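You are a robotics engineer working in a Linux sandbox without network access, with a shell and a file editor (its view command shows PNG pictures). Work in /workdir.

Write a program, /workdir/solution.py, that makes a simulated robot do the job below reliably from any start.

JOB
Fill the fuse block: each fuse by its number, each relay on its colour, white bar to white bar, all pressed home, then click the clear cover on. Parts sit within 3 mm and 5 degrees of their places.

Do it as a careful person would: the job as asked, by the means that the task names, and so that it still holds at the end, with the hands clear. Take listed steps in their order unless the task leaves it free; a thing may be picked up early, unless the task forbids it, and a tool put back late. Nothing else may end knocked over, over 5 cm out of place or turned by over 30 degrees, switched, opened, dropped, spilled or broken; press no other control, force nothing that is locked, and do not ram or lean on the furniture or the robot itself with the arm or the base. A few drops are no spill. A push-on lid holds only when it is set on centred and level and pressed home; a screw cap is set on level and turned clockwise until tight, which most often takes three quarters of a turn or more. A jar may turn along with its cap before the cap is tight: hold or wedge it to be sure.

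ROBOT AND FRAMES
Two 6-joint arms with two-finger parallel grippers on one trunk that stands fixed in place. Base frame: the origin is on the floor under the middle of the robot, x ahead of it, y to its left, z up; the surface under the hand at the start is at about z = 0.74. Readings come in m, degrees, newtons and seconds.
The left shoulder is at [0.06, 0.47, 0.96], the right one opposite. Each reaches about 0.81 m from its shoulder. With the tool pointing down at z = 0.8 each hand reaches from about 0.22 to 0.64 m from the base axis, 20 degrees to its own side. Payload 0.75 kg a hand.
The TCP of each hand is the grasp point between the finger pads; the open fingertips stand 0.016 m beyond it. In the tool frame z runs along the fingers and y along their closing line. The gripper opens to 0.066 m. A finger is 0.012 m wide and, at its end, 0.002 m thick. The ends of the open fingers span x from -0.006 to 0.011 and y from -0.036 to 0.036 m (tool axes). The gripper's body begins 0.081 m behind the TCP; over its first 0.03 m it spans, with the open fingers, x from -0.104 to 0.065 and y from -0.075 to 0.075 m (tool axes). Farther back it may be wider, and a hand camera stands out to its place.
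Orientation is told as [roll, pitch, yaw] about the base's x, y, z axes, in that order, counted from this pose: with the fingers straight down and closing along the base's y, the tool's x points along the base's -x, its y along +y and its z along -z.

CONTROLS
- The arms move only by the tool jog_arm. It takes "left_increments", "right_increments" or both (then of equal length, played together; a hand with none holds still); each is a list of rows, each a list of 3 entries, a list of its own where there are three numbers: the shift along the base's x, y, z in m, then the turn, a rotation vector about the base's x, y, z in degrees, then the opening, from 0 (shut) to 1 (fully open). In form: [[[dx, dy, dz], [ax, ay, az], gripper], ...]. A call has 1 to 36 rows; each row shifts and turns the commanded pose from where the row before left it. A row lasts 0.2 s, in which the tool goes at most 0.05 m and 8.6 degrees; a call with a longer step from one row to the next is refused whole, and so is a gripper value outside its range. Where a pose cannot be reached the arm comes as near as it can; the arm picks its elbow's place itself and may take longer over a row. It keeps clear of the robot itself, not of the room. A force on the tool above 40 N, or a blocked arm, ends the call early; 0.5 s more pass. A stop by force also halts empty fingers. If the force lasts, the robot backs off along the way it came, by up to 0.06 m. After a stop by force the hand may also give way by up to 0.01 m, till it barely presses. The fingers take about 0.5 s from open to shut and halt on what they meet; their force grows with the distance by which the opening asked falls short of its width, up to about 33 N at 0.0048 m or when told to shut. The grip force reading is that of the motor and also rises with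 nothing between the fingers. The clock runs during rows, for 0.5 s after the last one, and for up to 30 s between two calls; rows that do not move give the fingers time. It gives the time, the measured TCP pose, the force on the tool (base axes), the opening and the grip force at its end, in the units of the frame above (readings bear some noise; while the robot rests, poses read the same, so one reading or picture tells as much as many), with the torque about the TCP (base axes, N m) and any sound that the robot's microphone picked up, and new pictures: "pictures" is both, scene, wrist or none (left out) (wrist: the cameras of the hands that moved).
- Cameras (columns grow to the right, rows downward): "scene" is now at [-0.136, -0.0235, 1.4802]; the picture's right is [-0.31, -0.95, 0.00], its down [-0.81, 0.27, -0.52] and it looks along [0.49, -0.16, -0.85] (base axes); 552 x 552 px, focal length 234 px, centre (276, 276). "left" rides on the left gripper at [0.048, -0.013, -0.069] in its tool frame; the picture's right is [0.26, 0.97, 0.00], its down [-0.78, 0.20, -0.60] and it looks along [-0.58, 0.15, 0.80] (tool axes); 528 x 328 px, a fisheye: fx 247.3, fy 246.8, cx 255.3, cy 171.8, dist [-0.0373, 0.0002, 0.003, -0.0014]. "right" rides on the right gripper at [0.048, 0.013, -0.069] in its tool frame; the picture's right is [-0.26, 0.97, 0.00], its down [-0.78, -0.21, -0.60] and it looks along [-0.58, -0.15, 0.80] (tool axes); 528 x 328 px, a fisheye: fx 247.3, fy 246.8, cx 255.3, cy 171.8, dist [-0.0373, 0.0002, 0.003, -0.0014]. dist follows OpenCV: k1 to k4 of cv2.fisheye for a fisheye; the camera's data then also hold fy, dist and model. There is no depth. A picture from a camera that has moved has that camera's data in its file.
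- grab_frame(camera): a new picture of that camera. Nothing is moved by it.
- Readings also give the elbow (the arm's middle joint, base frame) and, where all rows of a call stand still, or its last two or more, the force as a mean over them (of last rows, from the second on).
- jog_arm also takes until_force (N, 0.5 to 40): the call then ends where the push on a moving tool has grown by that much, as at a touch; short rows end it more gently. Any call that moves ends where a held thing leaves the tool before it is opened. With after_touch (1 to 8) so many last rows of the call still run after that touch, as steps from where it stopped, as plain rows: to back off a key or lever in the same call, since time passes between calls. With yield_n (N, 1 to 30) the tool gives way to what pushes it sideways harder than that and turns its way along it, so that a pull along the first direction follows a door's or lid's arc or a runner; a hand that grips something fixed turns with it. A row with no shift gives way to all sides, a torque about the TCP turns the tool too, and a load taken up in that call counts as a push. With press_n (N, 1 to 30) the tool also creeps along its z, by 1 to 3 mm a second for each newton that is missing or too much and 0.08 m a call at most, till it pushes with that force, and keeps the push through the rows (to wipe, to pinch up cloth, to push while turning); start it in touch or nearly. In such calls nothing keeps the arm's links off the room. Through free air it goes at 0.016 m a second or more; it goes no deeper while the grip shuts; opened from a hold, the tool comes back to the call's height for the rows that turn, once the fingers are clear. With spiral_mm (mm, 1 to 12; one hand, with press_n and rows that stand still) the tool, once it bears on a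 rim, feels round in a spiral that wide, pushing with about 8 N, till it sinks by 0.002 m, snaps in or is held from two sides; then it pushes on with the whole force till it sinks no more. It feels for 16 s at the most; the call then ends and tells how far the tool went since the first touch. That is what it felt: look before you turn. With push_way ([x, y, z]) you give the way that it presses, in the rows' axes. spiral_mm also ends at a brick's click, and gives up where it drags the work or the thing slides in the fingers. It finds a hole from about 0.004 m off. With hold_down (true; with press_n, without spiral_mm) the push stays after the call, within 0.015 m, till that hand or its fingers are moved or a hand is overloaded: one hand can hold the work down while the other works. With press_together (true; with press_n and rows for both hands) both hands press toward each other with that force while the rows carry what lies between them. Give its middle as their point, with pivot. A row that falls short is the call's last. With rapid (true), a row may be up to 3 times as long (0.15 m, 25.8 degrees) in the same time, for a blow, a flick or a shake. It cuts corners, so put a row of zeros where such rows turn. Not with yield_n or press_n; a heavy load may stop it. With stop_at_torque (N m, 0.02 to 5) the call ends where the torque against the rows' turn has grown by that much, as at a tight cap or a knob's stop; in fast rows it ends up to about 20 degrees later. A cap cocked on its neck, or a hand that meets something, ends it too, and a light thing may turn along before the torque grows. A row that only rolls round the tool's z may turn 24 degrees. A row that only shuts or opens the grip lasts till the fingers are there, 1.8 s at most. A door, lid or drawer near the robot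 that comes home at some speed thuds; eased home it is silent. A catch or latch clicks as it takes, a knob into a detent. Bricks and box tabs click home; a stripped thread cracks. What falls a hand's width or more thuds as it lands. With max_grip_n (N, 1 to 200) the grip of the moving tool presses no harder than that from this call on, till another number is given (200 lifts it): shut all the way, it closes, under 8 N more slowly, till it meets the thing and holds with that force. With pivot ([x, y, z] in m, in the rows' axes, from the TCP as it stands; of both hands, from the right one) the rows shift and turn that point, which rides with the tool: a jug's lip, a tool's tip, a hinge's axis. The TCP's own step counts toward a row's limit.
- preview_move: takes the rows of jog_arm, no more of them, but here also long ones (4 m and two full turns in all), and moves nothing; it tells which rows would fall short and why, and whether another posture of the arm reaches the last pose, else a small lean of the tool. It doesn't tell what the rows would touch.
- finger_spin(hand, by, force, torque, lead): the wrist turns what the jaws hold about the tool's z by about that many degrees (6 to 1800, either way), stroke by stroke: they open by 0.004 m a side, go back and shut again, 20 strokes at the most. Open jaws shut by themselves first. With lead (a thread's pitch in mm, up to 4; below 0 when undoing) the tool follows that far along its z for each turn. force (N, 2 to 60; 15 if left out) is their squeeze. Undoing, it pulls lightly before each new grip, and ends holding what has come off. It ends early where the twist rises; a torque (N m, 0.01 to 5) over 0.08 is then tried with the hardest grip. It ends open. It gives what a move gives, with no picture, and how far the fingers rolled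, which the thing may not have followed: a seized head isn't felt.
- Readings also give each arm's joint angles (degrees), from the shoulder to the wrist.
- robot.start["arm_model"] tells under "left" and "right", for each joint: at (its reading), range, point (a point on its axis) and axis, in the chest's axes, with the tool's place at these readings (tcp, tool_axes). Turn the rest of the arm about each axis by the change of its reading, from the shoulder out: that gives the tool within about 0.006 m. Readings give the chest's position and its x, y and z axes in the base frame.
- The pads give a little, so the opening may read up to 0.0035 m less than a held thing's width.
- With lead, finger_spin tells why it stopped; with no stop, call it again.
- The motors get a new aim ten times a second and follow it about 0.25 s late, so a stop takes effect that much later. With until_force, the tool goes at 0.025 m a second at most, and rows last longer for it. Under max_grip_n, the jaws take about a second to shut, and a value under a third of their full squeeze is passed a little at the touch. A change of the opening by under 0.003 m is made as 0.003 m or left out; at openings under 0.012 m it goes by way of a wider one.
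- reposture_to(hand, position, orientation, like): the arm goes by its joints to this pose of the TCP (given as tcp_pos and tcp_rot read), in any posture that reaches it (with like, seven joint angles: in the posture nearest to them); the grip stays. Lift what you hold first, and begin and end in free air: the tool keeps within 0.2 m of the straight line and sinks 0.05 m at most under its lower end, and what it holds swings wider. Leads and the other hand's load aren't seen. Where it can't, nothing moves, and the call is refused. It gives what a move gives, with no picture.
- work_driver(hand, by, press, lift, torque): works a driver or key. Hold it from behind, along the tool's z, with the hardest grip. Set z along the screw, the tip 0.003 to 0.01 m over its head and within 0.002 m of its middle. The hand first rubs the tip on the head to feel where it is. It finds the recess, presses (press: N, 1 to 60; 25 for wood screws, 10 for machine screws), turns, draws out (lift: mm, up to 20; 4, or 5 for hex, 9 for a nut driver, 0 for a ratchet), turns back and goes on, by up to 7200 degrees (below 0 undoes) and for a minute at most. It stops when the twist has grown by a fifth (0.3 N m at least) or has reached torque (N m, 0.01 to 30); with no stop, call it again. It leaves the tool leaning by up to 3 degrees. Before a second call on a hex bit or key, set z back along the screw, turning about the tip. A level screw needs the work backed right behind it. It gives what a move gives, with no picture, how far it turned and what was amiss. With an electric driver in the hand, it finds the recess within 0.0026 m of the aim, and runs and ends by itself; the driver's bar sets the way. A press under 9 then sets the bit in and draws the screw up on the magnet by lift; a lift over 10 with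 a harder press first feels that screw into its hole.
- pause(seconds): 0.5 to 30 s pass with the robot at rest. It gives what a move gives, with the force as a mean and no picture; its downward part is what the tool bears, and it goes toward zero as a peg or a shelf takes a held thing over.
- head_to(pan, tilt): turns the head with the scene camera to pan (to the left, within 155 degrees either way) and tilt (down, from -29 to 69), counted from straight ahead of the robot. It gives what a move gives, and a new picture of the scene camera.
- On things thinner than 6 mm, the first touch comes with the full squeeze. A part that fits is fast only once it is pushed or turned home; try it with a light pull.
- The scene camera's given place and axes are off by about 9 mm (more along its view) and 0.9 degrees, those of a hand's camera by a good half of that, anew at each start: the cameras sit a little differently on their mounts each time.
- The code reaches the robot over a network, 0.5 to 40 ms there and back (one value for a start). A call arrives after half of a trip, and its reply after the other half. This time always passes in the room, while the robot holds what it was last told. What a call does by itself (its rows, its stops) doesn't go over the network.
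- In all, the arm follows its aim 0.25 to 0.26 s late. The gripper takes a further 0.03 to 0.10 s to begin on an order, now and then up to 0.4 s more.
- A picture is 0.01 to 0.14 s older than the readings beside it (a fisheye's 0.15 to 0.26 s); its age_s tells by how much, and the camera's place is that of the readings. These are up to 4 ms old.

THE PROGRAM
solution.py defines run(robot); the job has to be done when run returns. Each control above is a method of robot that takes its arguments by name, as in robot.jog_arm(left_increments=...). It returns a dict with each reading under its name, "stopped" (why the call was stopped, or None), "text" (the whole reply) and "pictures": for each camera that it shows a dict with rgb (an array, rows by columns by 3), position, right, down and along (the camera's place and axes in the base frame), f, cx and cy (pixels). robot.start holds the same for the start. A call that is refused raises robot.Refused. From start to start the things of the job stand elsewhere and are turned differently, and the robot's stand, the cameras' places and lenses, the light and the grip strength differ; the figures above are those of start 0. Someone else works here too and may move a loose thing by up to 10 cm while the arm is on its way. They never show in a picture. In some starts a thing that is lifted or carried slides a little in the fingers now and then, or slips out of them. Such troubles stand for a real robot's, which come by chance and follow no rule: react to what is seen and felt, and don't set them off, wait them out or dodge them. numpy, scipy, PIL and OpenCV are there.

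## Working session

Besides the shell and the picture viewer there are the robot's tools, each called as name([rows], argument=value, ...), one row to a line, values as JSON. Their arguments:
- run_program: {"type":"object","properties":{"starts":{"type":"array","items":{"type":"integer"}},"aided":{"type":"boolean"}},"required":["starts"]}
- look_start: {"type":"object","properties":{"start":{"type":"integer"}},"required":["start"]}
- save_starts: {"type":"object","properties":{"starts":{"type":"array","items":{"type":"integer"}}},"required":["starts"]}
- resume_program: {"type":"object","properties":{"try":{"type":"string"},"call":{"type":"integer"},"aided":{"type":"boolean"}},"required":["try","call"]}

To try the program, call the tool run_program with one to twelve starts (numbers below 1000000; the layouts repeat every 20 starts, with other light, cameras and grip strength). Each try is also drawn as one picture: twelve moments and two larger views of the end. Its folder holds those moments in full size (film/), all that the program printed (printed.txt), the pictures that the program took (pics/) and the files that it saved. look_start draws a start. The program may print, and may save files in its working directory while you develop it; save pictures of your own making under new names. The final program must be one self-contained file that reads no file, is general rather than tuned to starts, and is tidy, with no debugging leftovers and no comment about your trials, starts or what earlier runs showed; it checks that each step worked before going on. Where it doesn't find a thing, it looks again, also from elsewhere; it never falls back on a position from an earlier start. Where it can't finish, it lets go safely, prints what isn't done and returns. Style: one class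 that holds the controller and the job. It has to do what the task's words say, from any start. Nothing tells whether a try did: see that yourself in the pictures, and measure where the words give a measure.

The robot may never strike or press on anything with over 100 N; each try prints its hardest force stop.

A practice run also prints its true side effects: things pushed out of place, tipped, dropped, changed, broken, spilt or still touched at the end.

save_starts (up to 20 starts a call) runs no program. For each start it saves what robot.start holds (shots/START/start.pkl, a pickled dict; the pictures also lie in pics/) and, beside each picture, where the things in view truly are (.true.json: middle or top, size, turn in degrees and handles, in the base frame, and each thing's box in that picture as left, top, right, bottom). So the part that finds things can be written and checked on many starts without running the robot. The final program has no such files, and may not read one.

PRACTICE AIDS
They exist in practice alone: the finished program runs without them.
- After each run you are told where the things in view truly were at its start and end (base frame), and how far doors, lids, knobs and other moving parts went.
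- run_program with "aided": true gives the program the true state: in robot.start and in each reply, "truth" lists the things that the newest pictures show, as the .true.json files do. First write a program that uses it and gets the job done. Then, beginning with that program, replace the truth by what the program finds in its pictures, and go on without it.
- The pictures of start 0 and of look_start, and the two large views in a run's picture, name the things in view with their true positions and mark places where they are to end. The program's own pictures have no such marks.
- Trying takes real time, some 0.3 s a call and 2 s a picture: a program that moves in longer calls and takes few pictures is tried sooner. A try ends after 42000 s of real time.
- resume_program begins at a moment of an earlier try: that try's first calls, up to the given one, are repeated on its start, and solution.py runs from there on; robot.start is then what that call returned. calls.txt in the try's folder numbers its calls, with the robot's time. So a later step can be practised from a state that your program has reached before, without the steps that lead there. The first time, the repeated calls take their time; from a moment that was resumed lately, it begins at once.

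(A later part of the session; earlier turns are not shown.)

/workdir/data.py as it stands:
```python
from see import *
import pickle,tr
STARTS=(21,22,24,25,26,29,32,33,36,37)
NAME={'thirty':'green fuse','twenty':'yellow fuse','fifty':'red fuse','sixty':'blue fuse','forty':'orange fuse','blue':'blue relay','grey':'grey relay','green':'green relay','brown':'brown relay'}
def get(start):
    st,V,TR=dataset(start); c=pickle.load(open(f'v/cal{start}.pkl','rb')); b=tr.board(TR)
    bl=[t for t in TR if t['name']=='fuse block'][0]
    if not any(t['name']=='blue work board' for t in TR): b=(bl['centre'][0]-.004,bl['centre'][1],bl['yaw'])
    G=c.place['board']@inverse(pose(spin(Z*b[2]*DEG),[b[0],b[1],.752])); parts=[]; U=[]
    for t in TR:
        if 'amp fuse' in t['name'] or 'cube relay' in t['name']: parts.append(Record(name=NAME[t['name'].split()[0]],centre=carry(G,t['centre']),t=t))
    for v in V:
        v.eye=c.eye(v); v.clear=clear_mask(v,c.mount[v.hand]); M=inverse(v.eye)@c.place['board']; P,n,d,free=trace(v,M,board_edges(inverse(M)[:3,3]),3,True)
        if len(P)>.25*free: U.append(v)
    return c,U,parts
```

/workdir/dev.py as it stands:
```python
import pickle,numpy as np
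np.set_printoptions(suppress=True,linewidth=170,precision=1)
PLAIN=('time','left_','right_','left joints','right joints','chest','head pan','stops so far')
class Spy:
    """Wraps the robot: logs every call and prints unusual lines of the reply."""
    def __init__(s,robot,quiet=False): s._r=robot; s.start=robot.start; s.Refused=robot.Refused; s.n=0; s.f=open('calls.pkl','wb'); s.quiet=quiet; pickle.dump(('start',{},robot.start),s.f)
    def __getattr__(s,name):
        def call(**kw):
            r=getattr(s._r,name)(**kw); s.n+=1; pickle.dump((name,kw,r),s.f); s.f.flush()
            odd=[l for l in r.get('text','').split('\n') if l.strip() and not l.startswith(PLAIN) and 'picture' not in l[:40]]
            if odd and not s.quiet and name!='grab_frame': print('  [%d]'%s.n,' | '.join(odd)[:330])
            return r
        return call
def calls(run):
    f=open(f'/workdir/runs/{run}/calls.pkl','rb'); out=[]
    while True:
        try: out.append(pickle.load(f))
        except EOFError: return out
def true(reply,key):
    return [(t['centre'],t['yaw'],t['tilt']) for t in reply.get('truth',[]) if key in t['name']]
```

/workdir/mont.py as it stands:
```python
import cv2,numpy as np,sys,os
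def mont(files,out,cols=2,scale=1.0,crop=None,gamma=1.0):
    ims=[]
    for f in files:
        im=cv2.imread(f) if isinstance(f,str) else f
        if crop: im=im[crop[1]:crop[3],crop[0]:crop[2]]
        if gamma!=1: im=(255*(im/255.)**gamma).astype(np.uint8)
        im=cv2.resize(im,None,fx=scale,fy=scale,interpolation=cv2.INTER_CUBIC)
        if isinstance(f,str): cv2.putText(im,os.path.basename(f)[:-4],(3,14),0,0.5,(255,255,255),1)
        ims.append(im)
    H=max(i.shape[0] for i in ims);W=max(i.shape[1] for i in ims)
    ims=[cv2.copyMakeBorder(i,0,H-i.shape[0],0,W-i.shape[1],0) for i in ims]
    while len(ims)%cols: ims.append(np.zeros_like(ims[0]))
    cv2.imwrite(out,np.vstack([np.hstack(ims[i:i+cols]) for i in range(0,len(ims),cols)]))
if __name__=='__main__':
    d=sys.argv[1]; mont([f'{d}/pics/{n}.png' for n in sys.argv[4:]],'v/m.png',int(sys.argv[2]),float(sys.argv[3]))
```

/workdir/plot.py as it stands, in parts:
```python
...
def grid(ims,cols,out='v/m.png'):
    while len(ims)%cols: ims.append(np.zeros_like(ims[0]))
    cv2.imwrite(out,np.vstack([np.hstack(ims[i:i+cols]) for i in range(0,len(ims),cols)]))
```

View /workdir/v/m.png

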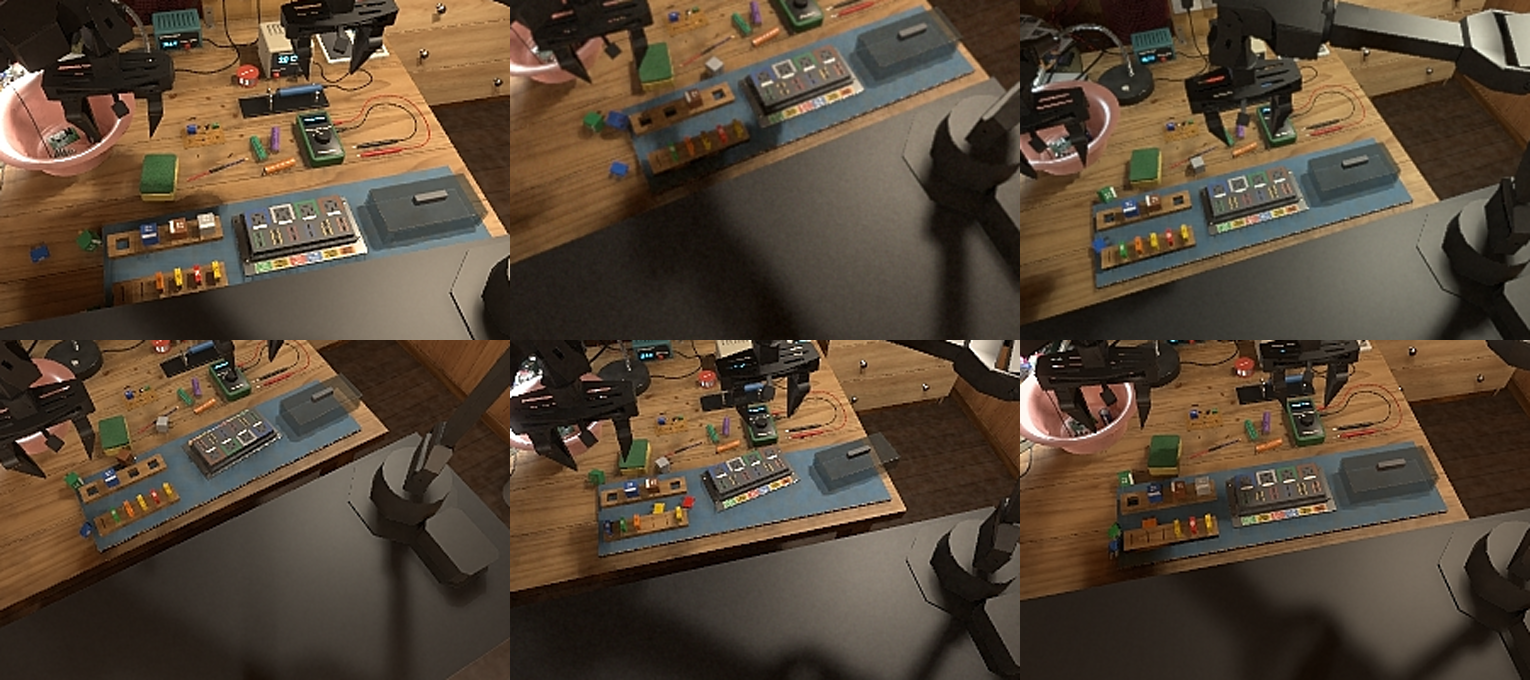

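```bash
cd /workdir
df -h /workdir | tail -1; du -sh runs; cat exp_ins1.py | cut -c1-260
mkdir -p src && cat > src/1_geometry.py <<'E'
"""Fills the fuse block with its fuses and relays and clicks the cover on.

The hand cameras first calibrate both arms against the work board and the block. Upright parts are taken from above by
the right hand. Lying parts are taken by the left hand and handed over, after being laid down anew where need be.
The right hand feels each part into its socket, presses it home and looks whether it sits.

Poses are 4 x 4 matrices in metres. A part's frame has its origin in the middle of its body and z away from its pins.
"""
from types import SimpleNamespace as Record

import cv2
import numpy as np
from scipy import ndimage
from scipy.spatial.transform import Rotation

MM, DEG = 1e-3, np.pi / 180
X, Y, Z = np.eye(3)
CORNERS = np.array([[x, y, z] for x in (-1, 1) for y in (-1, 1) for z in (-1, 1)])


# ---------------------------------------------------------------------------------------------------------- geometry

def pose(R=np.eye(3), p=(0, 0, 0)):
    T = np.eye(4)
    T[:3, :3], T[:3, 3] = R, p
    return T


def shift(p):
    return pose(p=p)


def spin(v):
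    return cv2.Rodrigues(np.asarray(v, float))[0]


def rotvec(R):
    return Rotation.from_matrix(R).as_rotvec()


def twist(v):
    return pose(spin(v[3:]), v[:3])


def untwist(T):
    return np.r_[T[:3, 3], rotvec(T[:3, :3])]


def inverse(T):
    return pose(T[:3, :3].T, -T[:3, :3].T @ T[:3, 3])


def carry(T, points):
    return np.asarray(points) @ T[:3, :3].T + T[:3, 3]


def adjoint(T):
    R = T[:3, :3]
    return np.block([[R, np.cross(T[:3, 3], R.T).T], [np.zeros((3, 3)), R]])


def length(v):
    return np.sqrt((v * v).sum(-1))


def unit(v):
    return v / (length(v)[..., None] + 1e-12)


def angle(a, b):
    return np.arccos(np.clip(a @ b, -1, 1))


def squared_up(R):
    u, _, v = np.linalg.svd(R)
    return u @ v


def lattice(*axes):
    return np.stack(np.meshgrid(*axes, indexing='ij'), -1)


def box(low, high, frame=np.eye(4)):
    """A box between two corners, given in millimetres in a frame."""
    low, high = np.array(low) * MM, np.array(high) * MM
    return Record(pose=frame @ shift((low + high) / 2), half=np.abs(high - low) / 2)


def moved(T, boxes):
    return [Record(pose=T @ b.pose, half=b.half) for b in boxes]


def gap(points, boxes):
    """The distance of each point from the nearest box, below zero inside one."""
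    nearest = np.ones(points.shape[:-1])
    for b in boxes:
        out = np.abs(carry(inverse(b.pose), points)) - b.half
        nearest = np.minimum(nearest, length(np.maximum(out, 0)) + np.minimum(out.max(-1), 0))
    return nearest


def behind(points, eye, half):
    """Whether a box about the origin stands between each point and the eye."""
    a, b = (-half - points) / (eye - points + 1e-12), (half - points) / (eye - points + 1e-12)
    return np.maximum(np.minimum(a, b).max(-1), 0) < np.minimum(np.maximum(a, b).min(-1), 1)


def hidden(points, eye, boxes):
    out = np.zeros(points.shape[:-1], bool)
    for b in boxes:
        T = inverse(b.pose)
        out |= behind(carry(T, points), carry(T, eye), b.half - 1.5 * MM)
    return out


def edge_set(rows):
    """Points on edges, each with its direction, the normals of its two faces and the step of colour across it."""
    return Record(**dict(zip(('at', 'along', 'first', 'second', 'step'), map(np.array, zip(*rows)))))


def wire(b, spacing, step=(0, 0, 0)):
    """Rows for edge_set along the twelve edges of a box that is square to its frame."""
    rows = []
    for along, first, second in ((X, Y, Z), (Y, Z, X), (Z, X, Y)):
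        count = max(2, round(2 * b.half @ along / spacing))
        rows += [(b.pose[:3, 3] + b.half * (i * first + j * second + t * along), along, i * first, j * second, step)
                 for i in (-1, 1) for j in (-1, 1) for t in (np.arange(count) + .5) / count * 1.8 - .9]
    return rows


def border(x, y, width, height, spacing, step, sides=(X, -X, Y, -Y)):
    """Rows for edge_set round a flat rectangle, given in millimetres."""
    rows, half = [], np.array([width, height, 0]) / 2
    for out in sides:
        along = np.cross(Z, out)
        count = max(1, int(2 * half @ np.abs(along) / spacing))
        rows += [(([x, y, 0] + half * (out + t * along)) * MM, along, out, out, step)
                 for t in (np.arange(count) + .5) / count * 2 - 1]
    return rows


# ---------------------------------------------------------------------------------------------------------- the robot

SIDE = {'right': 1, 'left': -1}
OTHER = {'right': 'left', 'left': 'right'}
JOINT_POINTS = np.array([[0, 0, 0], [0, 0, 0], [.0595, 0, .3], [.0595, 0, .5], [.0595, 0, .6], [.0595, 0, .7]])
JOINT_RANGE = np.array([[-175, -104, 2, -175, -105, -175], [175, 70, 178, 175, 126, 175]]) * DEG
OPEN = .066
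TIP = np.array([3.6, 0, 15.7]) * MM  # the middle between the fingertips, in the tool frame
DOWN = np.diag([-1., 1, -1])  # the tool's axes at roll, pitch and yaw zero
BASE_PLATE = box((-300, -700, 600), (168, 700, 820))


def shoulder(hand):
    return np.array([.0603, -.47 * SIDE[hand], .96])


def chain(hand, q):
    """The tool's pose at joint angles q, and the six joints' screws."""
    T, screws = shift(shoulder(hand)), []
    for axis, point, turn in zip((SIDE[hand] * Z, Y, Y, SIDE[hand] * Z, Y, SIDE[hand] * Z), JOINT_POINTS, q):
        (a, b, c), (x, y, z), R = T[:3, :3] @ axis, carry(T, point), spin(axis * turn)
        screws.append((y * c - z * b, z * a - x * c, x * b - y * a, a, b, c))
        T = T @ pose(R, point - R @ point)
    return T @ shift([.0595, 0, .7998]), np.array(screws).T


def forward(hand, q):
    return chain(hand, q)[0]


def joints(hand, T, margin=0.):
    """The joint angles, elbow up, that put the tool at T; None where that leaves less than the margin."""
    wrist = T[:3, 3] - .1998 * T[:3, 2] - shoulder(hand)
    span, upper, fore, side = length(wrist), np.hypot(.0595, .3), .3, SIDE[hand]
    if not .1 < span < upper + fore - .001 - .15 * margin:
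        return None
    yaw, slope = np.arctan2(wrist[1], wrist[0]), np.arctan2(length(wrist[:2]), wrist[2])
    first = slope - np.arccos((upper ** 2 + span ** 2 - fore ** 2) / (2 * upper * span)) - np.arctan2(.0595, .3)
    second = slope + np.arccos((fore ** 2 + span ** 2 - upper ** 2) / (2 * fore * span))
    M = (spin(Z * yaw) @ spin(Y * second)).T @ T[:3, :3]
    q = np.array([side * yaw, first, second - first, side * np.arctan2(M[1, 2], M[0, 2]), angle(M[2], Z),
                  side * np.arctan2(M[2, 1], -M[2, 0])])
    return q if np.all(q > JOINT_RANGE[0] + margin) and np.all(q < JOINT_RANGE[1] - margin) else None


def camera_mount(hand):
    s = SIDE[hand]
    axes = [[-.2565 * s, .9666, 0], [-.776, -.206 * s, -.597], [-.5765, -.153 * s, .8027]]
    return pose(squared_up(np.array(axes).T), [.0477, .0128 * s, -.069])


def finger_points(width, depths, across=2):
    """Points on both fingers at some depths from their tips (mm), in the tool frame."""
    return np.array([[[x, side * (width / 2 / MM + y), 15.7 - d] for d in depths for y in (.103 * d, 1.9 + .446 * d)
                      for x in np.linspace(-1.33 - .365 * d, 8.6 + .196 * d, across)] for side in (-1, 1)]) * MM


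GRIPPER_BODY = np.vstack([lattice(*(np.linspace(a, b, 4) for a, b in zip(low, high))).reshape(-1, 3) * MM
                          for low, high in (((-35, -75, -111), (30, 75, -81)), ((35, -35, -100), (68, 35, -64)),
                                            ((-104, -40, -150), (-35, 40, -102)))])


def hand_points(width):
    fingers = finger_points(width, (0, 4, 8, 13, 18, 24, 32, 42, 55, 70), 3)
    return np.vstack([*fingers, GRIPPER_BODY])


def gripping(approach, closing, tip):
    """The tool pose with its fingertips at a point."""
    R = np.c_[np.cross(closing, approach), closing, approach]
    return pose(R, tip - R @ TIP)


E
cat > src/2_things.py <<'E'
# --------------------------------------------------------------------------------------------------------- the things

# The board's frame lies in the middle of its top, x along it away from the racks, y toward the relay rack.
BOARD_LEVEL, BLOCK_HEIGHT, COVER_HEIGHT = .752, .034, .048
TABLE = box((-900, -125, -60), (360, 600, -12))
BOARD = box((-344.2, -98.9, -20), (344.2, 98.9, 0))
RACKS = [box((-328.1, -70.7, -5), (-141.3, -26, 13.5)), box((-333.4, 24.1, -5), (-132.8, 68.2, 13.5))]
BEYOND = box((-900, 150, -20), (400, 600, 105))  # the cluttered bench behind the board, best kept out of
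RACK_PLACES = {'fuse': [(-156.5 - 31 * i, -48.4) for i in range(6)], 'relay': [(-158 - 50 * i, 46) for i in range(4)]}
BLUE_ON_WOOD = np.array([-.75, .1, .65])
BOARD_EDGES = edge_set(border(0, 0, *BOARD.half[:2] * 2 / MM, 6, BLUE_ON_WOOD)
                       + wire(box((-328.1, -70.7, 0), (-141.3, -26, 13.5)), 5 * MM, -BLUE_ON_WOOD)
                       + wire(box((-333.4, 24.1, 0), (-132.8, 68.2, 13.5)), 5 * MM, -BLUE_ON_WOOD))

# The block's frame lies in the middle of its top, x along the rows, y from the fuses toward the relays.
BLOCK = [box((-110, -68, -34), (110, 54, -27)), box((-95, -47, -34), (95, 47, -12)), box((-90, -42, -34), (90, 42, 0))]
SOCKETS = [('fuse', -75 + 30 * i, -19) for i in range(6)] + [('relay', 45 * i - 67.5, 22.7) for i in range(4)]
MARKS = {'fuse': {'green': (60, 150, 70), 'yellow': (225, 190, 50), 'red': (205, 65, 60), 'blue': (65, 105, 195),
                  'orange': (235, 135, 65)},
         'relay': {'blue': (65, 105, 195), 'grey': (190, 185, 178), 'green': (60, 150, 70), 'brown': (165, 100, 62)}}
BLOCK_GREY, SLOT_BLACK, BAR_WHITE = (105, 103, 100), (25, 23, 22), (235, 235, 220)

# The cover's frame lies in the middle of its roof.
COVER = [box((-93.5, -45.5, -48), (93.5, 45.5, 0)), box((-30, -7, 0), (30, 7, 16))]
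COVER_EDGES = edge_set(wire(COVER[0], 6 * MM) + wire(COVER[1], 4 * MM))

PAINT = {'green': [(46, 118, 44), (56, 116, 64)], 'blue': [(42, 80, 138), (60, 82, 124)], 'yellow': [(205, 162, 34)],
         'red': [(205, 52, 34)], 'orange': [(205, 107, 32)], 'grey': [(212, 196, 172)], 'brown': [(156, 95, 56)]}
GROUND = [(150, 106, 61)] * 7 + [(110, 72, 38)] + [(100, 113, 115)] * 4 + [(92, 88, 80)] * 2 + [(60, 52, 42)]


def part_shape(size, pins, pin_width, pin_length):
    """A part's body and its flat pins, each at (x, y) and wide along an axis; in millimetres."""
    half, rows = np.array(size) / 2, []
    for x, y, wide in pins:
        root, side = np.array([x, y, -half[2]]), wide * pin_width / 2
        rows += [((root + s * side - t * pin_length * Z) * MM, Z, s * wide, s * wide, 0)
                 for s in (-1, 1) for t in (.3, .55, .8)]
        rows += [((root + s * side - pin_length * Z) * MM, wide, -Z, -Z, 0) for s in (-.6, .6)]
    body, pin_edges = box(-half, half), edge_set(rows)
    spread = np.abs(pin_edges.at).max(0) / MM + [.5, .5, 0]
    return Record(half=body.half, pins=pins, pin_width=pin_width, pin_length=pin_length * MM, pin_edges=pin_edges,
                  boxes=[body, box(-spread, [*spread[:2], -half[2]])], outline=edge_set(wire(body, 7 * MM)),
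                  edges=edge_set(wire(body, 4.5 * MM)), points=np.vstack([CORNERS * body.half, pin_edges.at]))


SHAPE = {'fuse': part_shape((8.4, 29, 21.4), [(0, 8.12, Y), (0, -8.12, Y)], 8, 12.7),
         'relay': part_shape((27.8, 27.8, 25), [(0, 8.33, X), (8.6, 0, Y), (-8.6, 0, Y), (0, -7.89, Y)], 6.3, 12)}


def socket_marks(kind, x, y):
    """The coloured stripes or frame round a socket, as rectangles with the sides that show."""
    if kind == 'fuse':
        return [(x + s * 5.8, y, 2.36, 30.2, (X, -X, Y, -Y)) for s in (-1, 1)]
    return [(x + s * 17, y, 5.3, 29, (X, -X, -Y)) for s in (-1, 1)] + [(x, y + 17.1, 28.7, 4.9, (-Y,))]


def block_pattern(colours):
    """The rectangles on the block's top with their colours; marks whose colour is None are left out."""
    out = []
    for (kind, x, y), colour in zip(SOCKETS, colours):
        for dx, dy, wide in SHAPE[kind].pins:
            size = 2.3 + np.abs(wide[:2]) * (SHAPE[kind].pin_width - .6)
            out.append((x + dx, y + dy, *size, (X, -X, Y, -Y), SLOT_BLACK))
        if kind == 'relay':
            out.append((x, y - 16.7, 23.6, 5, (X, -X, Y, -Y), BAR_WHITE))
        if colour is not None:
            out += [(*mark, colour) for mark in socket_marks(kind, x, y)]
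    return out


def block_edges(colours):
    return edge_set([row for *place, sides, colour in block_pattern(colours)
                     for row in border(*place, 3.5, np.log(np.add(colour, 15) / np.add(BLOCK_GREY, 15)), sides)])


E
cat > src/3_vision.py <<'E'
# ------------------------------------------------------------------------------------------------------------ pictures

def make_view(picture, hand=None, width=None):
    eye = pose(squared_up(np.array([picture[k] for k in ('right', 'down', 'along')], float).T), picture['position'])
    rgb = np.ascontiguousarray(picture['rgb'])
    view = Record(hand=hand, rgb=rgb, eye=eye, maps={}, clear=np.ones(rgb.shape[:2], np.uint8),
                  focal=np.array([picture['f'], picture.get('fy', picture['f'])]),
                  centre=np.array([picture['cx'], picture['cy']]),
                  dist=picture['dist'] if picture.get('model') == 'fisheye' else None)
    if hand:
        view.q, view.width = joints(hand, eye @ inverse(camera_mount(hand))), width
        mask_fingers(view, camera_mount(hand))
    return view


def project(view, P):
    """The pixels of points given in the camera's frame."""
    radius = length(P[..., :2]) + 1e-12
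    off_axis = np.minimum(np.arctan2(radius, P[..., 2]), 1.5)
    bent = np.tan(off_axis) if view.dist is None else off_axis * np.polyval([*view.dist[::-1], 1], off_axis ** 2)
    return (P[..., :2] * (bent / radius)[..., None] * view.focal + view.centre).astype(np.float32)


def sight(view, points):
    return project(view, carry(inverse(view.eye), points))


def sample(image, pixels):
    flat = pixels.reshape(-1, 2).astype(np.float32)
    rows = np.concatenate([flat, np.zeros((-len(flat) % 256, 2), np.float32)]).reshape(-1, 256, 2)
    out = cv2.remap(image, rows, None, cv2.INTER_LINEAR).reshape(-1, *image.shape[2:])
    return out[:len(flat)].reshape(*pixels.shape[:-1], *image.shape[2:])


def mask_fingers(view, mount):
    """Marks as clear what lies within the lens' circle and beside the fingers."""
    view.clear[:] = 0
    cv2.circle(view.clear[2:-2], (int(view.centre[0]), int(view.centre[1])), 252, 1, -1)
    for depths in ((0, 20), (20, 40), (40, 60), (60, 85)):
        for side, points in zip((-1, 1), finger_points(view.width, depths)):
            if depths[0] >= 40:
                points = np.vstack([points, points + [.012, side * .008, 0]])
            hull = cv2.convexHull(np.round(project(view, carry(inverse(mount), points))).astype(np.int32))
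            cv2.fillConvexPoly(view.clear, hull, 0)
            cv2.polylines(view.clear, [hull], True, 0, 7)


def colour_cell(rgb):
    top = rgb.max(-1) + 12
    first, second = (((rgb[..., k] - rgb[..., k + 1]) / top * 63 + 64).astype(np.int32) for k in (0, 1))
    return (np.log(top / 12) * 5).astype(np.int32) * 128 ** 2 + first * 128 + second


def colour_density(rgb):
    """How a paint spreads over the colour cells under shade, gloss and grain."""
    shade, gloss = np.meshgrid(np.arange(-1.7, .55, .02), np.arange(0, 1, .02))
    weight = (np.exp(-(shade / .4) ** 2) + .25 * np.exp(-(shade / 1.3) ** 2)) * (np.exp(-gloss / .22) + .02)
    lit = np.maximum(np.add(rgb, 4) * np.exp(shade[..., None] * [.88, 1, 1.1]) - 4, 0)
    white = (gloss * np.exp(np.minimum(shade, 0)))[..., None] * [200, 196, 186]
    cells = colour_cell(np.minimum((lit ** 2.2 + white ** 2.2) ** (1 / 2.2), 255))
    layers = np.bincount(cells.ravel(), weight.ravel() / weight.sum(), 16 * 128 ** 2).astype(np.float32)
    return np.array([cv2.GaussianBlur(layer, (0, 0), blur) + .2 * cv2.GaussianBlur(layer, (0, 0), 2.5 * blur)
                     for layer, blur in zip(layers.reshape(16, 128, 128), 1.2 + 9 * np.exp(-np.arange(.5, 16) / 5))])


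def colour_tables():
    paints = {name: np.mean([colour_density(c) for c in tones], 0) for name, tones in PAINT.items()}
    paints['brown'] *= .6
    ground = sum(colour_density(c) * GROUND.count(c) for c in set(GROUND)) / len(GROUND)
    rest = ground + .1 * sum(paints.values()) + 3e-6
    return {name: (255 * d / (.9 * d + rest)).astype(np.uint8).ravel() for name, d in paints.items()}


COLOUR_TABLES = colour_tables()


def likeness(view, colour, pixels):
    """How likely the pixels are to show this paint, from 0 to 1."""
    if not view.maps:
        cells = colour_cell(cv2.GaussianBlur(view.rgb.astype(np.float32), (0, 0), .7))
        view.maps = {name: table[cells] for name, table in COLOUR_TABLES.items()}
    return sample(view.maps[colour], pixels) / np.float32(255)


def slopes(view, lines, span):
    """The change of colour over a span of samples along each line, against the line's brightness."""
    rgb = sample(view.rgb, lines).astype(np.float32)
    return length(rgb[..., span:, :] - rgb[..., :-span, :]) / (rgb.max((-1, -2))[..., None] + 25)


def across(view, R, p, edges, offsets, screens=()):
    """Lines of pixels across the edges of a body at several poses (R, p), running outward.

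    With them go the number of faces that show at each edge, whether the line is in sight, and how far a small twist
    of the body moves the edge along its line.
    """
    ray = edges.at - (view.eye[:3, 3] - p)[:, None] @ R
    faces = ((ray * edges.first).sum(-1) < 0).astype(int) + ((ray * edges.second).sum(-1) < 0)
    out = unit(np.cross(edges.along, ray))
    out *= np.where((out * (edges.first + edges.second)).sum(-1, keepdims=True) < 0, -1, 1)
    pixel, back = length(ray)[..., None] / view.focal[0], R.transpose(0, 2, 1)
    points = edges.at @ back + p[:, None]
    middle = sight(view, points)
    lines = middle[:, :, None] + (sight(view, points + out * pixel @ back) - middle)[:, :, None] * offsets[:, None]
    seen = sample(view.clear, lines) * ~hidden(points, view.eye[:3, 3], screens)[..., None]
    return Record(pixels=lines, faces=faces, seen=seen, ray=ray,
                  moves=np.concatenate([out, np.cross(edges.at, out)], -1) / pixel)


def peak_of(strength, offsets, reach):
    """The height and the place of the highest peak on each line, near ones preferred."""
    best = (strength * (1 - .4 * (offsets / reach) ** 2)).argmax(-1)[..., None]
    top = np.take_along_axis(strength, best, -1)
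    near = np.maximum(strength - .45 * top, 0) * (np.abs(offsets - offsets[best]) < 2.1)
    return top[..., 0], (near * offsets).sum(-1) / (near.sum(-1) + 1e-9)


def trace(view, T, edges, reach, screens, by_hue):
    """Finds edges of known colours near their places: their moves and offsets, and how many were in sight."""
    offsets = np.arange(-reach - 1.5, reach + 1.51, .5)
    lines = across(view, T[None, :3, :3], T[None, :3, 3], edges, offsets, screens)
    use = ((lines.faces[0] == 1) | (edges.first == edges.second).all(1)) & (lines.seen[0, :, len(offsets) // 2] > 0)
    if not use.any():
        return np.zeros((0, 6)), np.zeros(0), 0
    pixels, seen, step = lines.pixels[0, use], lines.seen[0, use], edges.step[use]
    aside = unit(pixels[:, -1:] - pixels[:, :1])[..., ::-1] * [1, -1]
    level = np.log(sum(sample(view.rgb, pixels + k * aside) / 3 for k in (-1, 0, 1)) + 15)
    change = level[:, :-4] - level[:, 4:]
    if by_hue:
        change -= change.mean(-1, keepdims=True)
    agreed = (change * unit(step)[:, None]).sum(-1)
    strength = (agreed - .7 * length(change - agreed[..., None] * unit(step)[:, None])) * seen[:, :-4] * seen[:, 4:]
    top, offset = peak_of(strength, offsets[2:-2], reach)
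    found = (top > .16 * length(step)) & (np.abs(offset) < reach)
    return lines.moves[0, use][found], offset[found], use.sum()


def flatten(view, frame, half, cell):
    """The picture as it falls on a square in the plane of a frame, indexed by x and y, and where it is clear."""
    steps = np.arange(-round(half / cell), round(half / cell) + 1) * cell
    points = carry(frame, lattice(steps, steps, [0])[:, :, 0])
    pixels = sight(view, points)
    smooth = cv2.GaussianBlur(view.rgb.astype(np.float32), (0, 0), .8)
    clear = sample(view.clear, pixels) * ~hidden(points, view.eye[:3, 3], [BASE_PLATE])
    return sample(smooth, pixels), clear.astype(np.float32)


def stencil(half, cell, rectangles, ground=0.):
    """A square picture, indexed by x and y, of rectangles (x, y, width, height in millimetres, value)."""
    count = 2 * round(half / cell) + 1
    fine = (np.arange(4 * count) + .5 - 2 * count) / 4 * cell / MM
    image = np.full((4 * count, 4 * count, *np.shape(ground)), ground, np.float32)
    for x, y, width, height, value in rectangles:
        image[np.ix_(np.abs(fine - x) < width / 2, np.abs(fine - y) < height / 2)] = value
    return cv2.resize(image, (count, count), interpolation=cv2.INTER_AREA)


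def scan(layers, template, cell, yaws):
    """The planar pose at which a template matches best; layers gives the picture to match for each yaw."""
    best, middle = (-np.inf, None), len(template) // 2
    for yaw in yaws:
        turned = cv2.warpAffine(template, cv2.getRotationMatrix2D((middle, middle), yaw, 1), template.shape[:2])
        match = sum(cv2.filter2D(np.ascontiguousarray(layer), -1, np.ascontiguousarray(kernel),
                                 borderType=cv2.BORDER_CONSTANT)
                    for layer, kernel in zip(np.atleast_3d(layers(yaw)).transpose(2, 0, 1),
                                             np.atleast_3d(turned).transpose(2, 0, 1)))
        if match.max() > best[0]:
            at = np.array(np.unravel_index(match.argmax(), match.shape)) - len(match) // 2
            best = match.max(), pose(spin(Z * yaw * DEG), [*at * cell, 0])
    return best[1]


def scan_board(views, guess, yaws):
    cell, total, count = 4 * MM, 0, .5
    for view in views:
        rgb, clear = flatten(view, guess, .56, cell)
        total = total + clear * np.clip((.45 - np.log((rgb[..., 0] + 6) / (rgb[..., 2] + 6))) / .4, -1, 1)
        count = count + clear
    racks = [(*rack.pose[:2, 3] / MM, *rack.half[:2] * 2 / MM, -1.5) for rack in RACKS]
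    template = stencil(.4, cell, [(0, 0, 740, 250, -1), (0, 0, 688, 198, 1), (110, 0, 440, 150, .4), *racks])
    return guess @ scan(lambda yaw: total / count, template, cell, yaws)


def scan_block(views, guess, half):
    def contrast(rgb):
        top = np.log(rgb.max(-1) + 15)
        layers = np.dstack([top, top - np.log(rgb.min(-1) + 15)])
        return np.clip(cv2.GaussianBlur(layers, (0, 0), .6) - cv2.GaussianBlur(layers, (0, 0), 3), -.25, .25)

    cell, flat = 2 * MM, [flatten(view, guess, half, 2 * MM) for view in views]
    layers = sum(contrast(rgb) * clear[..., None] for rgb, clear in flat) / (sum(c for _, c in flat)[..., None] + 1)
    pattern = block_pattern([(160, 110, 70)] * len(SOCKETS))
    template = contrast(stencil(.1, cell, [(*row[:4], row[5]) for row in pattern], BLOCK_GREY))
    rough = scan(lambda yaw: layers, template, cell, range(0, 360, 3))
    return guess @ rough


def scan_cover(views, guess, half):
    cell, total, count = 2 * MM, 0, 1
    for view in views:
        rgb, clear = flatten(view, guess, half, cell)
        dx, dy = (cv2.Sobel(np.log(rgb + 15), cv2.CV_32F, *order) for order in ((0, 1), (1, 0)))
        grain = ((dx + 1j * dy) ** 2).sum(-1)
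        clear = cv2.erode(clear, np.ones((3, 3)))
        total, count = total + clear * grain / (np.abs(grain) + .15), count + clear
    template = stencil(.11, cell, [(x, 0, 4, 85, 1) for x in (-93.5, 93.5)]
                       + [(0, y, 180, 4, -1) for y in (-45.5, 45.5)] + [(0, 0, 60, 30, -.25)])
    layers = total / count
    return guess @ scan(lambda yaw: (layers * np.exp(-2j * yaw * DEG)).real.astype(np.float32), template, cell,
                        range(0, 180, 2))


def read_colours(views, block):
    """The colour that each socket asks for, by the marks round it."""
    def tint(rgb):
        return unit(unit(rgb - np.mean(rgb, -1, keepdims=True)) * .15 + (rgb - np.mean(rgb, -1, keepdims=True))
                    / np.max(rgb, -1, keepdims=True) + .12)

    colours = []
    for kind, x, y in SOCKETS:
        points = carry(block, [np.array([a, b + t * h, 0]) * MM for a, b, _, h, _ in socket_marks(kind, x, y)
                               for t in (-.3, -.1, .1, .3)])
        seen = np.vstack([sample(v.rgb, sight(v, points))[sample(v.clear, sight(v, points)) > 0] for v in views]) + 1.
        if len(seen) < 8:
            raise RuntimeError('the colours on the block cannot be read')
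        seen = seen[seen.max(1) >= np.median(seen.max(1))]
        colours.append(max(MARKS[kind], key=lambda c: np.median(tint(seen) @ tint(np.array(MARKS[kind][c], float)))))
    return colours


E
```

```text
/dev/vda        252G  2.4G   79G   3% /
829M	runs
import sys,pickle; sys.path.insert(0,'/workdir')
from core import *
from dev import Spy
np.set_printoptions(suppress=True,linewidth=170,precision=1)
def run(robot):
    s=Base(Spy(robot)); h='right'; TR={}
    for t in robot.start['truth']: TR.setdefault(t['name'],t)
    s.home('left',pose(attitude(0,0,0),[.3,.25,.95])); s.home(h,pose(attitude(0,0,0),[.33,-.25,.95]))
    print('aim err',(s.aim[h][:3,3]-s.told(h)[:3,3])*1000)
    b=TR['fuse block']; s.calibrate(pose(spin(Z*b['yaw']*DEG),np.array(b['centre'])+[0,0,.017])@shift([0,.007,0]))
    f=TR['fifty amp fuse']; c=np.array(f['centre']); R=attitude(0,0,f['yaw']+180); V=[]
    T=pose(R,[c[0],c[1],.788-.014+.0157]); s.grip[h]=.045/.066
    s.travel(h,shift([0,0,.06])@T); s.glide(h,shift([0,0,.02])@T); print(s.settle(h,shift([0,0,.02])@T)); V.append(s.look(h))
    s.glide(h,T,.005); print(untwist(inverse(T)@s.tool(h))[:3]*1000,s.settle(h,T)); V.append(s.look(h))
    s.fingers(h,0); print(s.reply[h+'_grip_width'],s.reply[h+'_gripper_force']); V.append(s.look(h))
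    s.glide(h,shift([0,0,.05])@T,.005,still=2); V.append(s.look(h)); print(s.reply[h+'_grip_width'],s.force(h))
    P=s.block@shift([-.015,-.019,0]); U=pose(attitude(0,0,np.arctan2(P[1,0],P[0,0])/DEG+180),P[:3,3]+[0,0,.034-.014+.0157])
    s.travel(h,shift([0,0,.04])@U); s.glide(h,shift([0,0,.004])@U); print(s.settle(h,shift([0,0,.004])@U)); V.append(s.look(h))
    pickle.dump((s.aim,s.grip,s.slack,s.offset,s.mount,s.block,V,U),open('state.pkl','wb'))
    for k in range(3,-22,-1):
        s.glide(h,shift([0,0,k*MM])@U,start=shift([0,0,(k+1)*MM])@U,step=.002)
        print(k,(s.tool(h)[:3,3]-U[:3,3])*1000,s.force(h),[l for l in s.reply['text'].split('\n') if 'sound' in l or 'click' in l])
        if s.force(h)[2]>30 or s.reply['stopped']: break
    V.append(s.look(h))
    s.fingers(h,.04); s.glide(h,shift([0,0,.04])@U,still=2); V.append(s.look(h))
    pickle.dump(V,open('views.pkl','wb'))
```

```bash
cd /workdir && cat > src/4_parts.py <<'E'
# ------------------------------------------------------------------------------------------------------ fitting bodies

def stiffness(R, sideways, upward, tilt, yaw):
    """How firmly bodies with the rotations R keep to their poses, from spreads in millimetres and degrees."""
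    up, out = R[:, 2, :, None] * R[:, 2, None], np.zeros((len(R), 6, 6))
    out[:, :3, :3] = (np.eye(3) - up) / (sideways * MM) ** 2 + up / (upward * MM) ** 2
    out[:, 3:, 3:] = (np.eye(3) - up) / (tilt * DEG) ** 2 + up / (yaw * DEG) ** 2
    return out


def fit(views, R, p, firm, reaches, measure):
    """Moves each pose (R, p) till its edges lie where measure finds them in the views; gives poses and scores."""
    total = np.zeros((len(R), 6, 1))
    for reach in reaches:
        H, b, score, count = firm.copy(), -firm @ total, 0, 5
        for view in views:
            moves, offset, weight, merit, seen = measure(view, R, p, reach)
            weighed = (moves * weight[..., None]).transpose(0, 2, 1)
            H, b = H + weighed @ moves, b + weighed @ offset[..., None]
            near = (.18 / length(p - view.eye[:3, 3])) ** 2
            score, count = score + near * merit.sum(1), count + near * seen.sum(1)
        step = np.linalg.solve(H, b)
        total += step
        R, p = R @ Rotation.from_rotvec(step[:, 3:, 0]).as_matrix(), p + (R @ step[:, :3])[..., 0]
    return R, p, score / count


def by_outline(part, screens):
    """A measure for fit: where the part's paint ends."""
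    def measure(view, R, p, reach):
        lines = across(view, R, p, SHAPE[part.kind].outline, np.linspace(-.9, .9, 8) * reach, screens)
        paint, seen = likeness(view, part.colour, lines.pixels), (lines.faces == 1) * lines.seen.min(-1)
        filled = np.maximum.accumulate(paint[..., ::-1], -1).mean(-1) + np.minimum.accumulate(paint, -1).mean(-1)
        weight = np.clip(paint[..., :3].max(-1) - paint[..., 5:].min(-1), 0, 1) + .025 * reach
        merit = paint[..., :3].mean(-1) - paint[..., 5:].mean(-1)
        return lines.moves, 1.25 * (filled - 1) * reach, seen * weight / 2, seen * merit, seen
    return measure


def by_edges(edges, colour, screens):
    """A measure for fit: where the picture changes most, favouring places that have the paint on their inner side."""
    def measure(view, R, p, reach):
        offsets = np.arange(-reach - 1.5, reach + 1.51, .5)
        lines = across(view, R, p, edges, offsets, screens)
        strength, seen = slopes(view, lines.pixels, 4), (lines.faces > 0) * lines.seen.min(-1)
        if colour:
            paint = likeness(view, colour, lines.pixels)
            inner, outer = paint[..., :-4], paint[..., 4:]
            strength *= .35 + .65 * np.where(lines.faces[..., None] == 1, np.clip(inner - outer + .4, 0, 1),
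                                             np.maximum(inner, outer))
        top, offset = peak_of(strength, offsets[2:-2], reach + .5)
        weight = seen * np.minimum(top / .14, 1) / (1 + (offset / (.55 * reach)) ** 2) ** 2
        return lines.moves, offset, weight, weight, seen
    return measure


def pin_score(views, part, R, p, screens):
    """How well edges show where the pins would be."""
    shape, score, count = SHAPE[part.kind], 0, 0
    for view in views:
        lines = across(view, R, p, shape.pin_edges, np.linspace(-2, 2, 9), screens)
        seen = lines.seen[..., 4] * ~behind(shape.pin_edges.at, shape.pin_edges.at - lines.ray, shape.half + 1.5 * MM)
        near = (.18 / length(p - view.eye[:3, 3])) ** 2
        score += near * (seen * (np.minimum(slopes(view, lines.pixels, 3).max(-1) / .2, 1) - .5)).mean(1)
        count += near
    return score / count


def bar_score(views, R, p, screens=()):
    """How much paler a relay's top is where its white bar would be than beside it."""
    strips, score, count = lattice(np.linspace(-9, 9, 7), [-9.3, -4.7, 10.5], [12.5])[:, :, 0] * MM, 0, 1
    for view in views:
        ray, points = view.eye[:3, 3] - p, strips @ R.transpose(0, 2, 1)[:, None] + p[:, None, None]
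        pixels, facing = sight(view, points), np.clip(((unit(ray) * R[:, :, 2]).sum(1) - .25) * 4, 0, 1)
        seen = (sample(view.clear, pixels) * ~hidden(points, view.eye[:3, 3], screens)).mean((1, 2))
        pale, weight = np.log(sample(view.rgb, pixels).min(-1) + 10.), (.18 / length(ray)) ** 2 * facing * seen ** 4
        step = np.percentile(pale[..., 0], 25, axis=1) - np.median(pale[..., 1:], 1).max(1)
        score, count = score + weight * (np.clip(step / .25, -.3, 1) - .25), count + weight
    return score / count


def best_views(views, point, most):
    """The nearest views that show a point well, from directions that differ."""
    around = point + CORNERS * 15 * MM
    gain = np.array([(sample(v.clear, sight(v, around)) * ~hidden(around, v.eye[:3, 3], [BASE_PLATE])).mean() ** 3
                     / length(point - v.eye[:3, 3]) ** 2 for v in views])
    ways, chosen = unit(np.array([v.eye[:3, 3] - point for v in views])), []
    while len(chosen) < most and gain.max() > 3:
        k = gain.argmax()
        chosen.append(views[k])
        gain *= 1 - .6 * np.clip(ways @ ways[k], 0, 1) ** 20
        gain[k] = 0
    return chosen


def painted_spots(views, grid, colours):
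    """For each colour, the points of a grid at which the views agree on a small patch of it, best first."""
    totals, count = {colour: 0 for colour in colours}, .2
    for view in views:
        pixels = sight(view, grid)
        weight = sample(view.clear, pixels) * ~hidden(grid, view.eye[:3, 3], [BASE_PLATE])
        weight = weight / (length(grid - view.eye[:3, 3]) / .2) ** 3
        count = count + weight
        for colour in colours:
            totals[colour] = totals[colour] + weight * likeness(view, colour, pixels)
    spots = {}
    for colour, total in totals.items():
        fill = (total / count) ** 2
        score = ndimage.gaussian_filter(fill, (1.2, 1.2, 0)) - ndimage.uniform_filter(fill, (15, 15, 1))
        best = score.max(2)
        peaks = np.argwhere((best == ndimage.maximum_filter(best, 7)) & (best > .06))
        spots[colour] = [grid[i, j, score[i, j].argmax()] for i, j in sorted(peaks, key=lambda ij: -best[tuple(ij)])]
    return spots


def fit_part(views, part, point, floor, solids):
    """The likeliest pose of a part near a point, with its score and its lead over other ways to point its pins."""
    shape, relay = SHAPE[part.kind], part.kind == 'relay'
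    near = [b for b in solids if gap(point, [b]) < .06]
    outline, edges = by_outline(part, near + [BASE_PLATE]), by_edges(shape.edges, part.colour, near + [BASE_PLATE])
    lying = [(0, 0, 0)] if relay else [(0, 0, 0), (0, 90, 0), (90, 0, 0)]
    leaning = [(45, 0, 0), (0, 45, 0)] if relay else [(0, 45, 0), (0, -45, 0), (45, 90, 0), (45, -90, 0)]
    found = []
    for tilts, spread, bonus in ((lying, .3, .04), (lying + leaning, 40, 0)):
        R = np.array([spin(Z * yaw * DEG) @ spin(X * a * DEG) @ spin(Y * b * DEG) for a, b, _ in tilts
                      for yaw in (range(0, 90, 18 if bonus else 30) if relay else range(0, 180, 30))])
        p = np.tile(point, (len(R), 1))
        R, p, score = fit(views, R, p, stiffness(R, 20, 10, spread, 60), (12, 10, 8, 6, 5), outline)
        R, p = (a[np.argsort(-score)[:3]] for a in (R, p))
        if relay:
            R = (R[:, None] @ [np.eye(3), spin(X * 90 * DEG), spin(Y * 90 * DEG)]).reshape(-1, 3, 3)
            p = p.repeat(3, 0)
        firm = stiffness(R, 10, 10, spread, 30)
        R, p, _ = fit(views, R, p, firm, (5, 4, 3), outline)
        R, p, sharp = fit(views, R, p, firm, (3, 2.5, 2, 1.5, 1.5), edges)
        found.append((R, p, .6 * sharp + .6 * fit(views, R, p, firm, (3.5,), outline)[2] + bonus))
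    R, p, score = map(np.concatenate, zip(*found))
    turns = [spin(Z * a * DEG) @ spin(X * b * DEG) for b in (0, 180) for a in range(0, 360, 90 if relay else 360)]
    R, p, score = (R[:, None] @ turns).reshape(-1, 3, 3), p.repeat(len(turns), 0), score.repeat(len(turns))
    body, pins = (e.at @ R.transpose(0, 2, 1) + p[:, None] for e in (shape.edges, shape.pin_edges))
    rest = np.minimum(gap(body, floor + near).min(1), gap(pins, floor).min(1))
    score = score - np.clip(30 * np.abs(rest) - .06, 0, .3) - .3 * (R[:, 2, 2] < -.8) * (gap(body, floor).min(1) > .008)
    score = score + .7 * pin_score(views, part, R, p, near) + (.2 * bar_score(views, R, p, near) if relay else 0)
    k = score.argmax()
    settle = rest[k] if np.abs(R[k, 2]).max() > np.cos(2 * DEG) and abs(rest[k]) < 3 * MM else 0
    return pose(R[k], p[k] - settle * Z), score[k], score[k] - score[R[:, :, 2] @ R[k, :, 2] < .7].max()


E
cat > build.sh <<'E'
#!/bin/sh
cd /workdir && cat src/*.py > job.py
E
chmod +x build.sh; ./build.sh
cat > t_fit.py <<'E'
from job import *
import data,pickle,sys,time,tr
from mont import mont
np.set_printoptions(suppress=True,linewidth=170,precision=1)
def convert(v):
    w=Record(hand=v.hand,rgb=v.rgb,eye=v.eye,maps={},clear=v.clear,focal=v.focal,centre=v.centre,dist=v.dist,q=v.q,width=v.width,tag=v.tag); return w
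def crop(v,T,boxes,size=130,span=.036):
    c=T[:3,3]; z=unit(c-v.eye[:3,3]); x=unit(np.cross(v.eye[:3,1],z)); y=np.cross(z,x); g=np.linspace(-span,span,size)
    uv=sight(v,c+g[None,:,None]*x+g[:,None,None]*y); im=cv2.remap(v.rgb,uv,None,cv2.INTER_CUBIC)[...,::-1].astype(float)
    im=np.clip(im*min(2.5,max(1,150/(1+np.percentile(im,90)))),0,255).astype(np.uint8).copy(); D=length(c-v.eye[:3,3])
    for P,col in boxes:
        Q=carry(T,P)-v.eye[:3,3]; Q=Q/(Q@z)[:,None]*D
        for u in np.c_[Q@x,Q@y]/span*(size-1)/2+(size-1)/2:
            if 0<=u.min() and u.max()<size-1: im[int(round(u[1])),int(round(u[0]))]=col
    return im
def show(v,kind,T,size=130,span=.036):
    s=SHAPE[kind]; e=edge_set(wire(s.boxes[0],2*MM)); ray=e.at-carry(inverse(T),v.eye[:3,3]); vis=((ray*e.first).sum(1)<0)|((ray*e.second).sum(1)<0)
    marks=[(e.at[vis],(255,255,255)),(s.pin_edges.at,(0,0,255))]
    if kind=='relay': marks.append((np.array([[x,-9.3,12.5] for x in range(-9,10,3)])*MM,(255,0,255)))
    return crop(v,T,marks,size,span)
if __name__=='__main__':
  ims=[]; close=int(sys.argv[1]); t0=time.time(); n=0; E=[]
  for start in data.STARTS:
    c,V,parts=data.get(start); S=[convert(v) for v in V if v.tag=='survey' or close and v.tag not in('block','cover')]; B=c.place['board']
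    for q in parts:
        part=Record(colour=q.name.split()[0],kind=q.name.split()[1]); U=best_views(S,q.centre,7 if not close else 5)
        T,sc,lead=fit_part(U,part,q.centre+[.003,-.003,0],moved(B,[TABLE,BOARD]),moved(B,RACKS)); n+=1
        e=(carry(T,[0,0,-SHAPE[part.kind].pin_length/2])-q.centre)/MM; tilt=np.degrees(np.arccos(T[2,2])); bad=length(e)>4 or abs(tilt-q.t['tilt'])>8; E.append((sc,lead))
        if bad or lead<.08 or sc<.55: print(start,'%-12s'%q.name,'sc %.2f lead %.2f'%(sc,lead),np.round(e,1),'%.0f/%d'%(tilt,q.t['tilt']),'BAD' if bad else '')
        if bad:
            im=np.hstack([show(v,part.kind,T) for v in (U*2)[:4]]); cv2.putText(im,'%d %s'%(start,q.name),(2,12),0,.45,(255,255,255)); ims.append(im)
  print(n,(time.time()-t0)/n,np.percentile(E,[10,50,90],axis=0).round(2).tolist())
  if ims: mont(ims[:21],'v/m.png',3)
E
python3 t_fit.py 1; python3 t_fit.py 0
```

```text
22 brown relay  sc 0.35 lead 0.08 [ 1.8 -3.6 -1.6] 13/0 BAD
32 grey relay   sc 0.91 lead 0.00 [-0.6 -1.  -0.1] 90/90 
33 blue relay   sc 0.41 lead 0.04 [-4.1  0.4  3.1] 90/0 BAD
33 brown relay  sc 0.29 lead 0.00 [-1.5  4.1  2.6] 90/0 BAD
36 brown relay  sc 0.35 lead 0.04 [ 0.3 -9.   3. ] 69/0 BAD
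100 0.18156444311141967 [[0.69, 0.12], [0.8, 0.24], [1.05, 0.36]]
32 grey relay   sc 0.91 lead 0.01 [ 5.6  9.1 -0.1] 90/90 BAD
33 brown relay  sc 0.47 lead 0.04 [-0.4  4.4  1.9] 90/0 BAD
36 green relay  sc 0.94 lead 0.02 [-9.4 -3.3  5. ] 122/57 BAD
36 brown relay  sc 0.52 lead 0.06 [ 0.2 -8.1  1.3] 77/0 BAD
36 blue fuse    sc 1.04 lead 0.05 [-0.2  0.2 -0.3] 85/83 
37 grey relay   sc 0.81 lead 0.07 [ 1.  -0.2  0.1] 0/0 
37 brown relay  sc 0.66 lead 0.06 [ 1.4 -1.1  0.1] 0/0 
100 0.21028173685073853 [[0.72, 0.1], [0.83, 0.21], [1.06, 0.33]]
```

View /workdir/v/m.png

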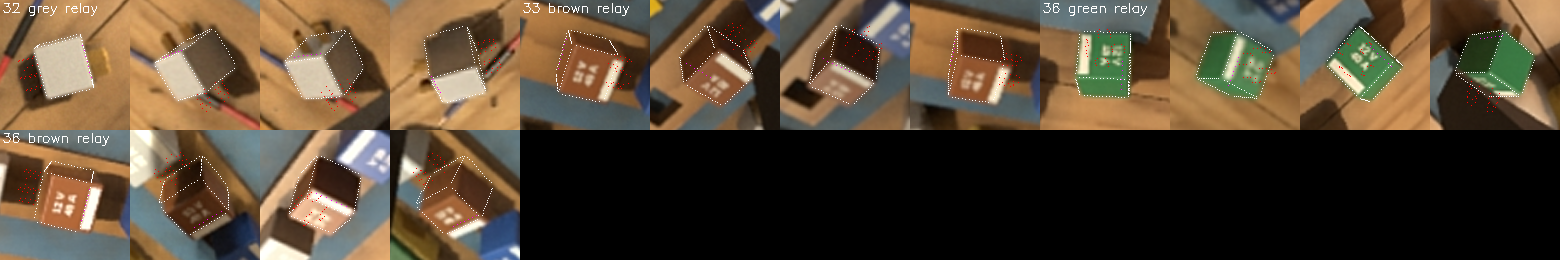

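```bash
cd /workdir && cat > t_top.py <<'E'
from t_fit import *
ims=[]; acc=[]
for start in data.STARTS:
    c,V,parts=data.get(start); S=[convert(v) for v in V if v.tag not in('block','cover')]; B=c.place['board']
    for q in parts:
        if 'relay' not in q.name or q.t['tilt']: continue
        part=Record(colour=q.name.split()[0],kind='relay'); U=best_views(S,q.centre,4)
        T=pose(spin(Z*q.t['yaw']*DEG),q.centre+[0,0,.0065]); R,p=T[None,:3,:3],T[None,:3,3]
        R,p,s=fit(U,R,p,stiffness(R,2,.5,.3,2),(3,2,1.5,1.5),by_edges(SHAPE['relay'].edges,None,moved(B,RACKS))); T=pose(R[0],p[0])
        v=U[0]; rgb,_=flatten(v,T@shift([0,0,.0125]),.018,.0003); im=rgb.transpose(1,0,2)[::-1,:,::-1].astype(np.uint8).copy(); ims.append(im)
        if part.colour!='grey': acc.append(np.log(rgb.min(-1)+10))
        print(part.colour,np.round(bar_score(U,T[:3,:3]@np.array([spin(Z*a*DEG) for a in(0,90,180,270)]),np.tile(p,(4,1)))*100),end='; ')
a=np.mean(acc,0); print(); print(np.round(a[35:85].mean(0)[::3]*10).astype(int)); print(np.round(a[:,22:34].mean(1)[::3]*10).astype(int))
mont(ims[:24],'v/m.png',12)
E
python3 t_top.py
```

```text
blue [ 62. -36. -46. -46.]; grey [ 50. -35. -43. -41.]; brown [ 59. -43. -43. -43.]; blue [ 55. -45. -45. -43.]; grey [ 29. -39. -39. -44.]; brown [ 63. -46. -46. -46.]; brown [ 58. -43. -43. -43.]; blue [ 51. -39. -34. -39.]; grey [ 47. -32. -42. -41.]; brown [ 55. -40. -40. -40.]; blue [ 55. -31. -45. -43.]; blue [ 64. -47. -47. -47.]; brown [ 64. -40. -47. -47.]; blue [ 44. -43. -42. -42.]; grey [ 17. -37. -33. -37.]; brown [ 61. -45. -45. -45.]; blue [ 64. -46. -46. -46.]; grey [ 46. -39. -47. -47.]; green [ 62. -44. -45. -45.]; brown [ 50. -44. -42. -46.]; 
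[40 40 40 40 41 45 49 51 51 51 51 50 47 43 43 43 43 43 44 47 48 48 47 46 44 45 47 47 47 47 45 44 43 43 43 42 41 40 40 40 40]
[40 40 40 40 41 42 44 48 51 51 51 52 52 52 52 52 51 51 51 51 51 51 51 51 51 51 51 51 51 51 51 51 51 49 45 44 42 41 41 41 42]
```

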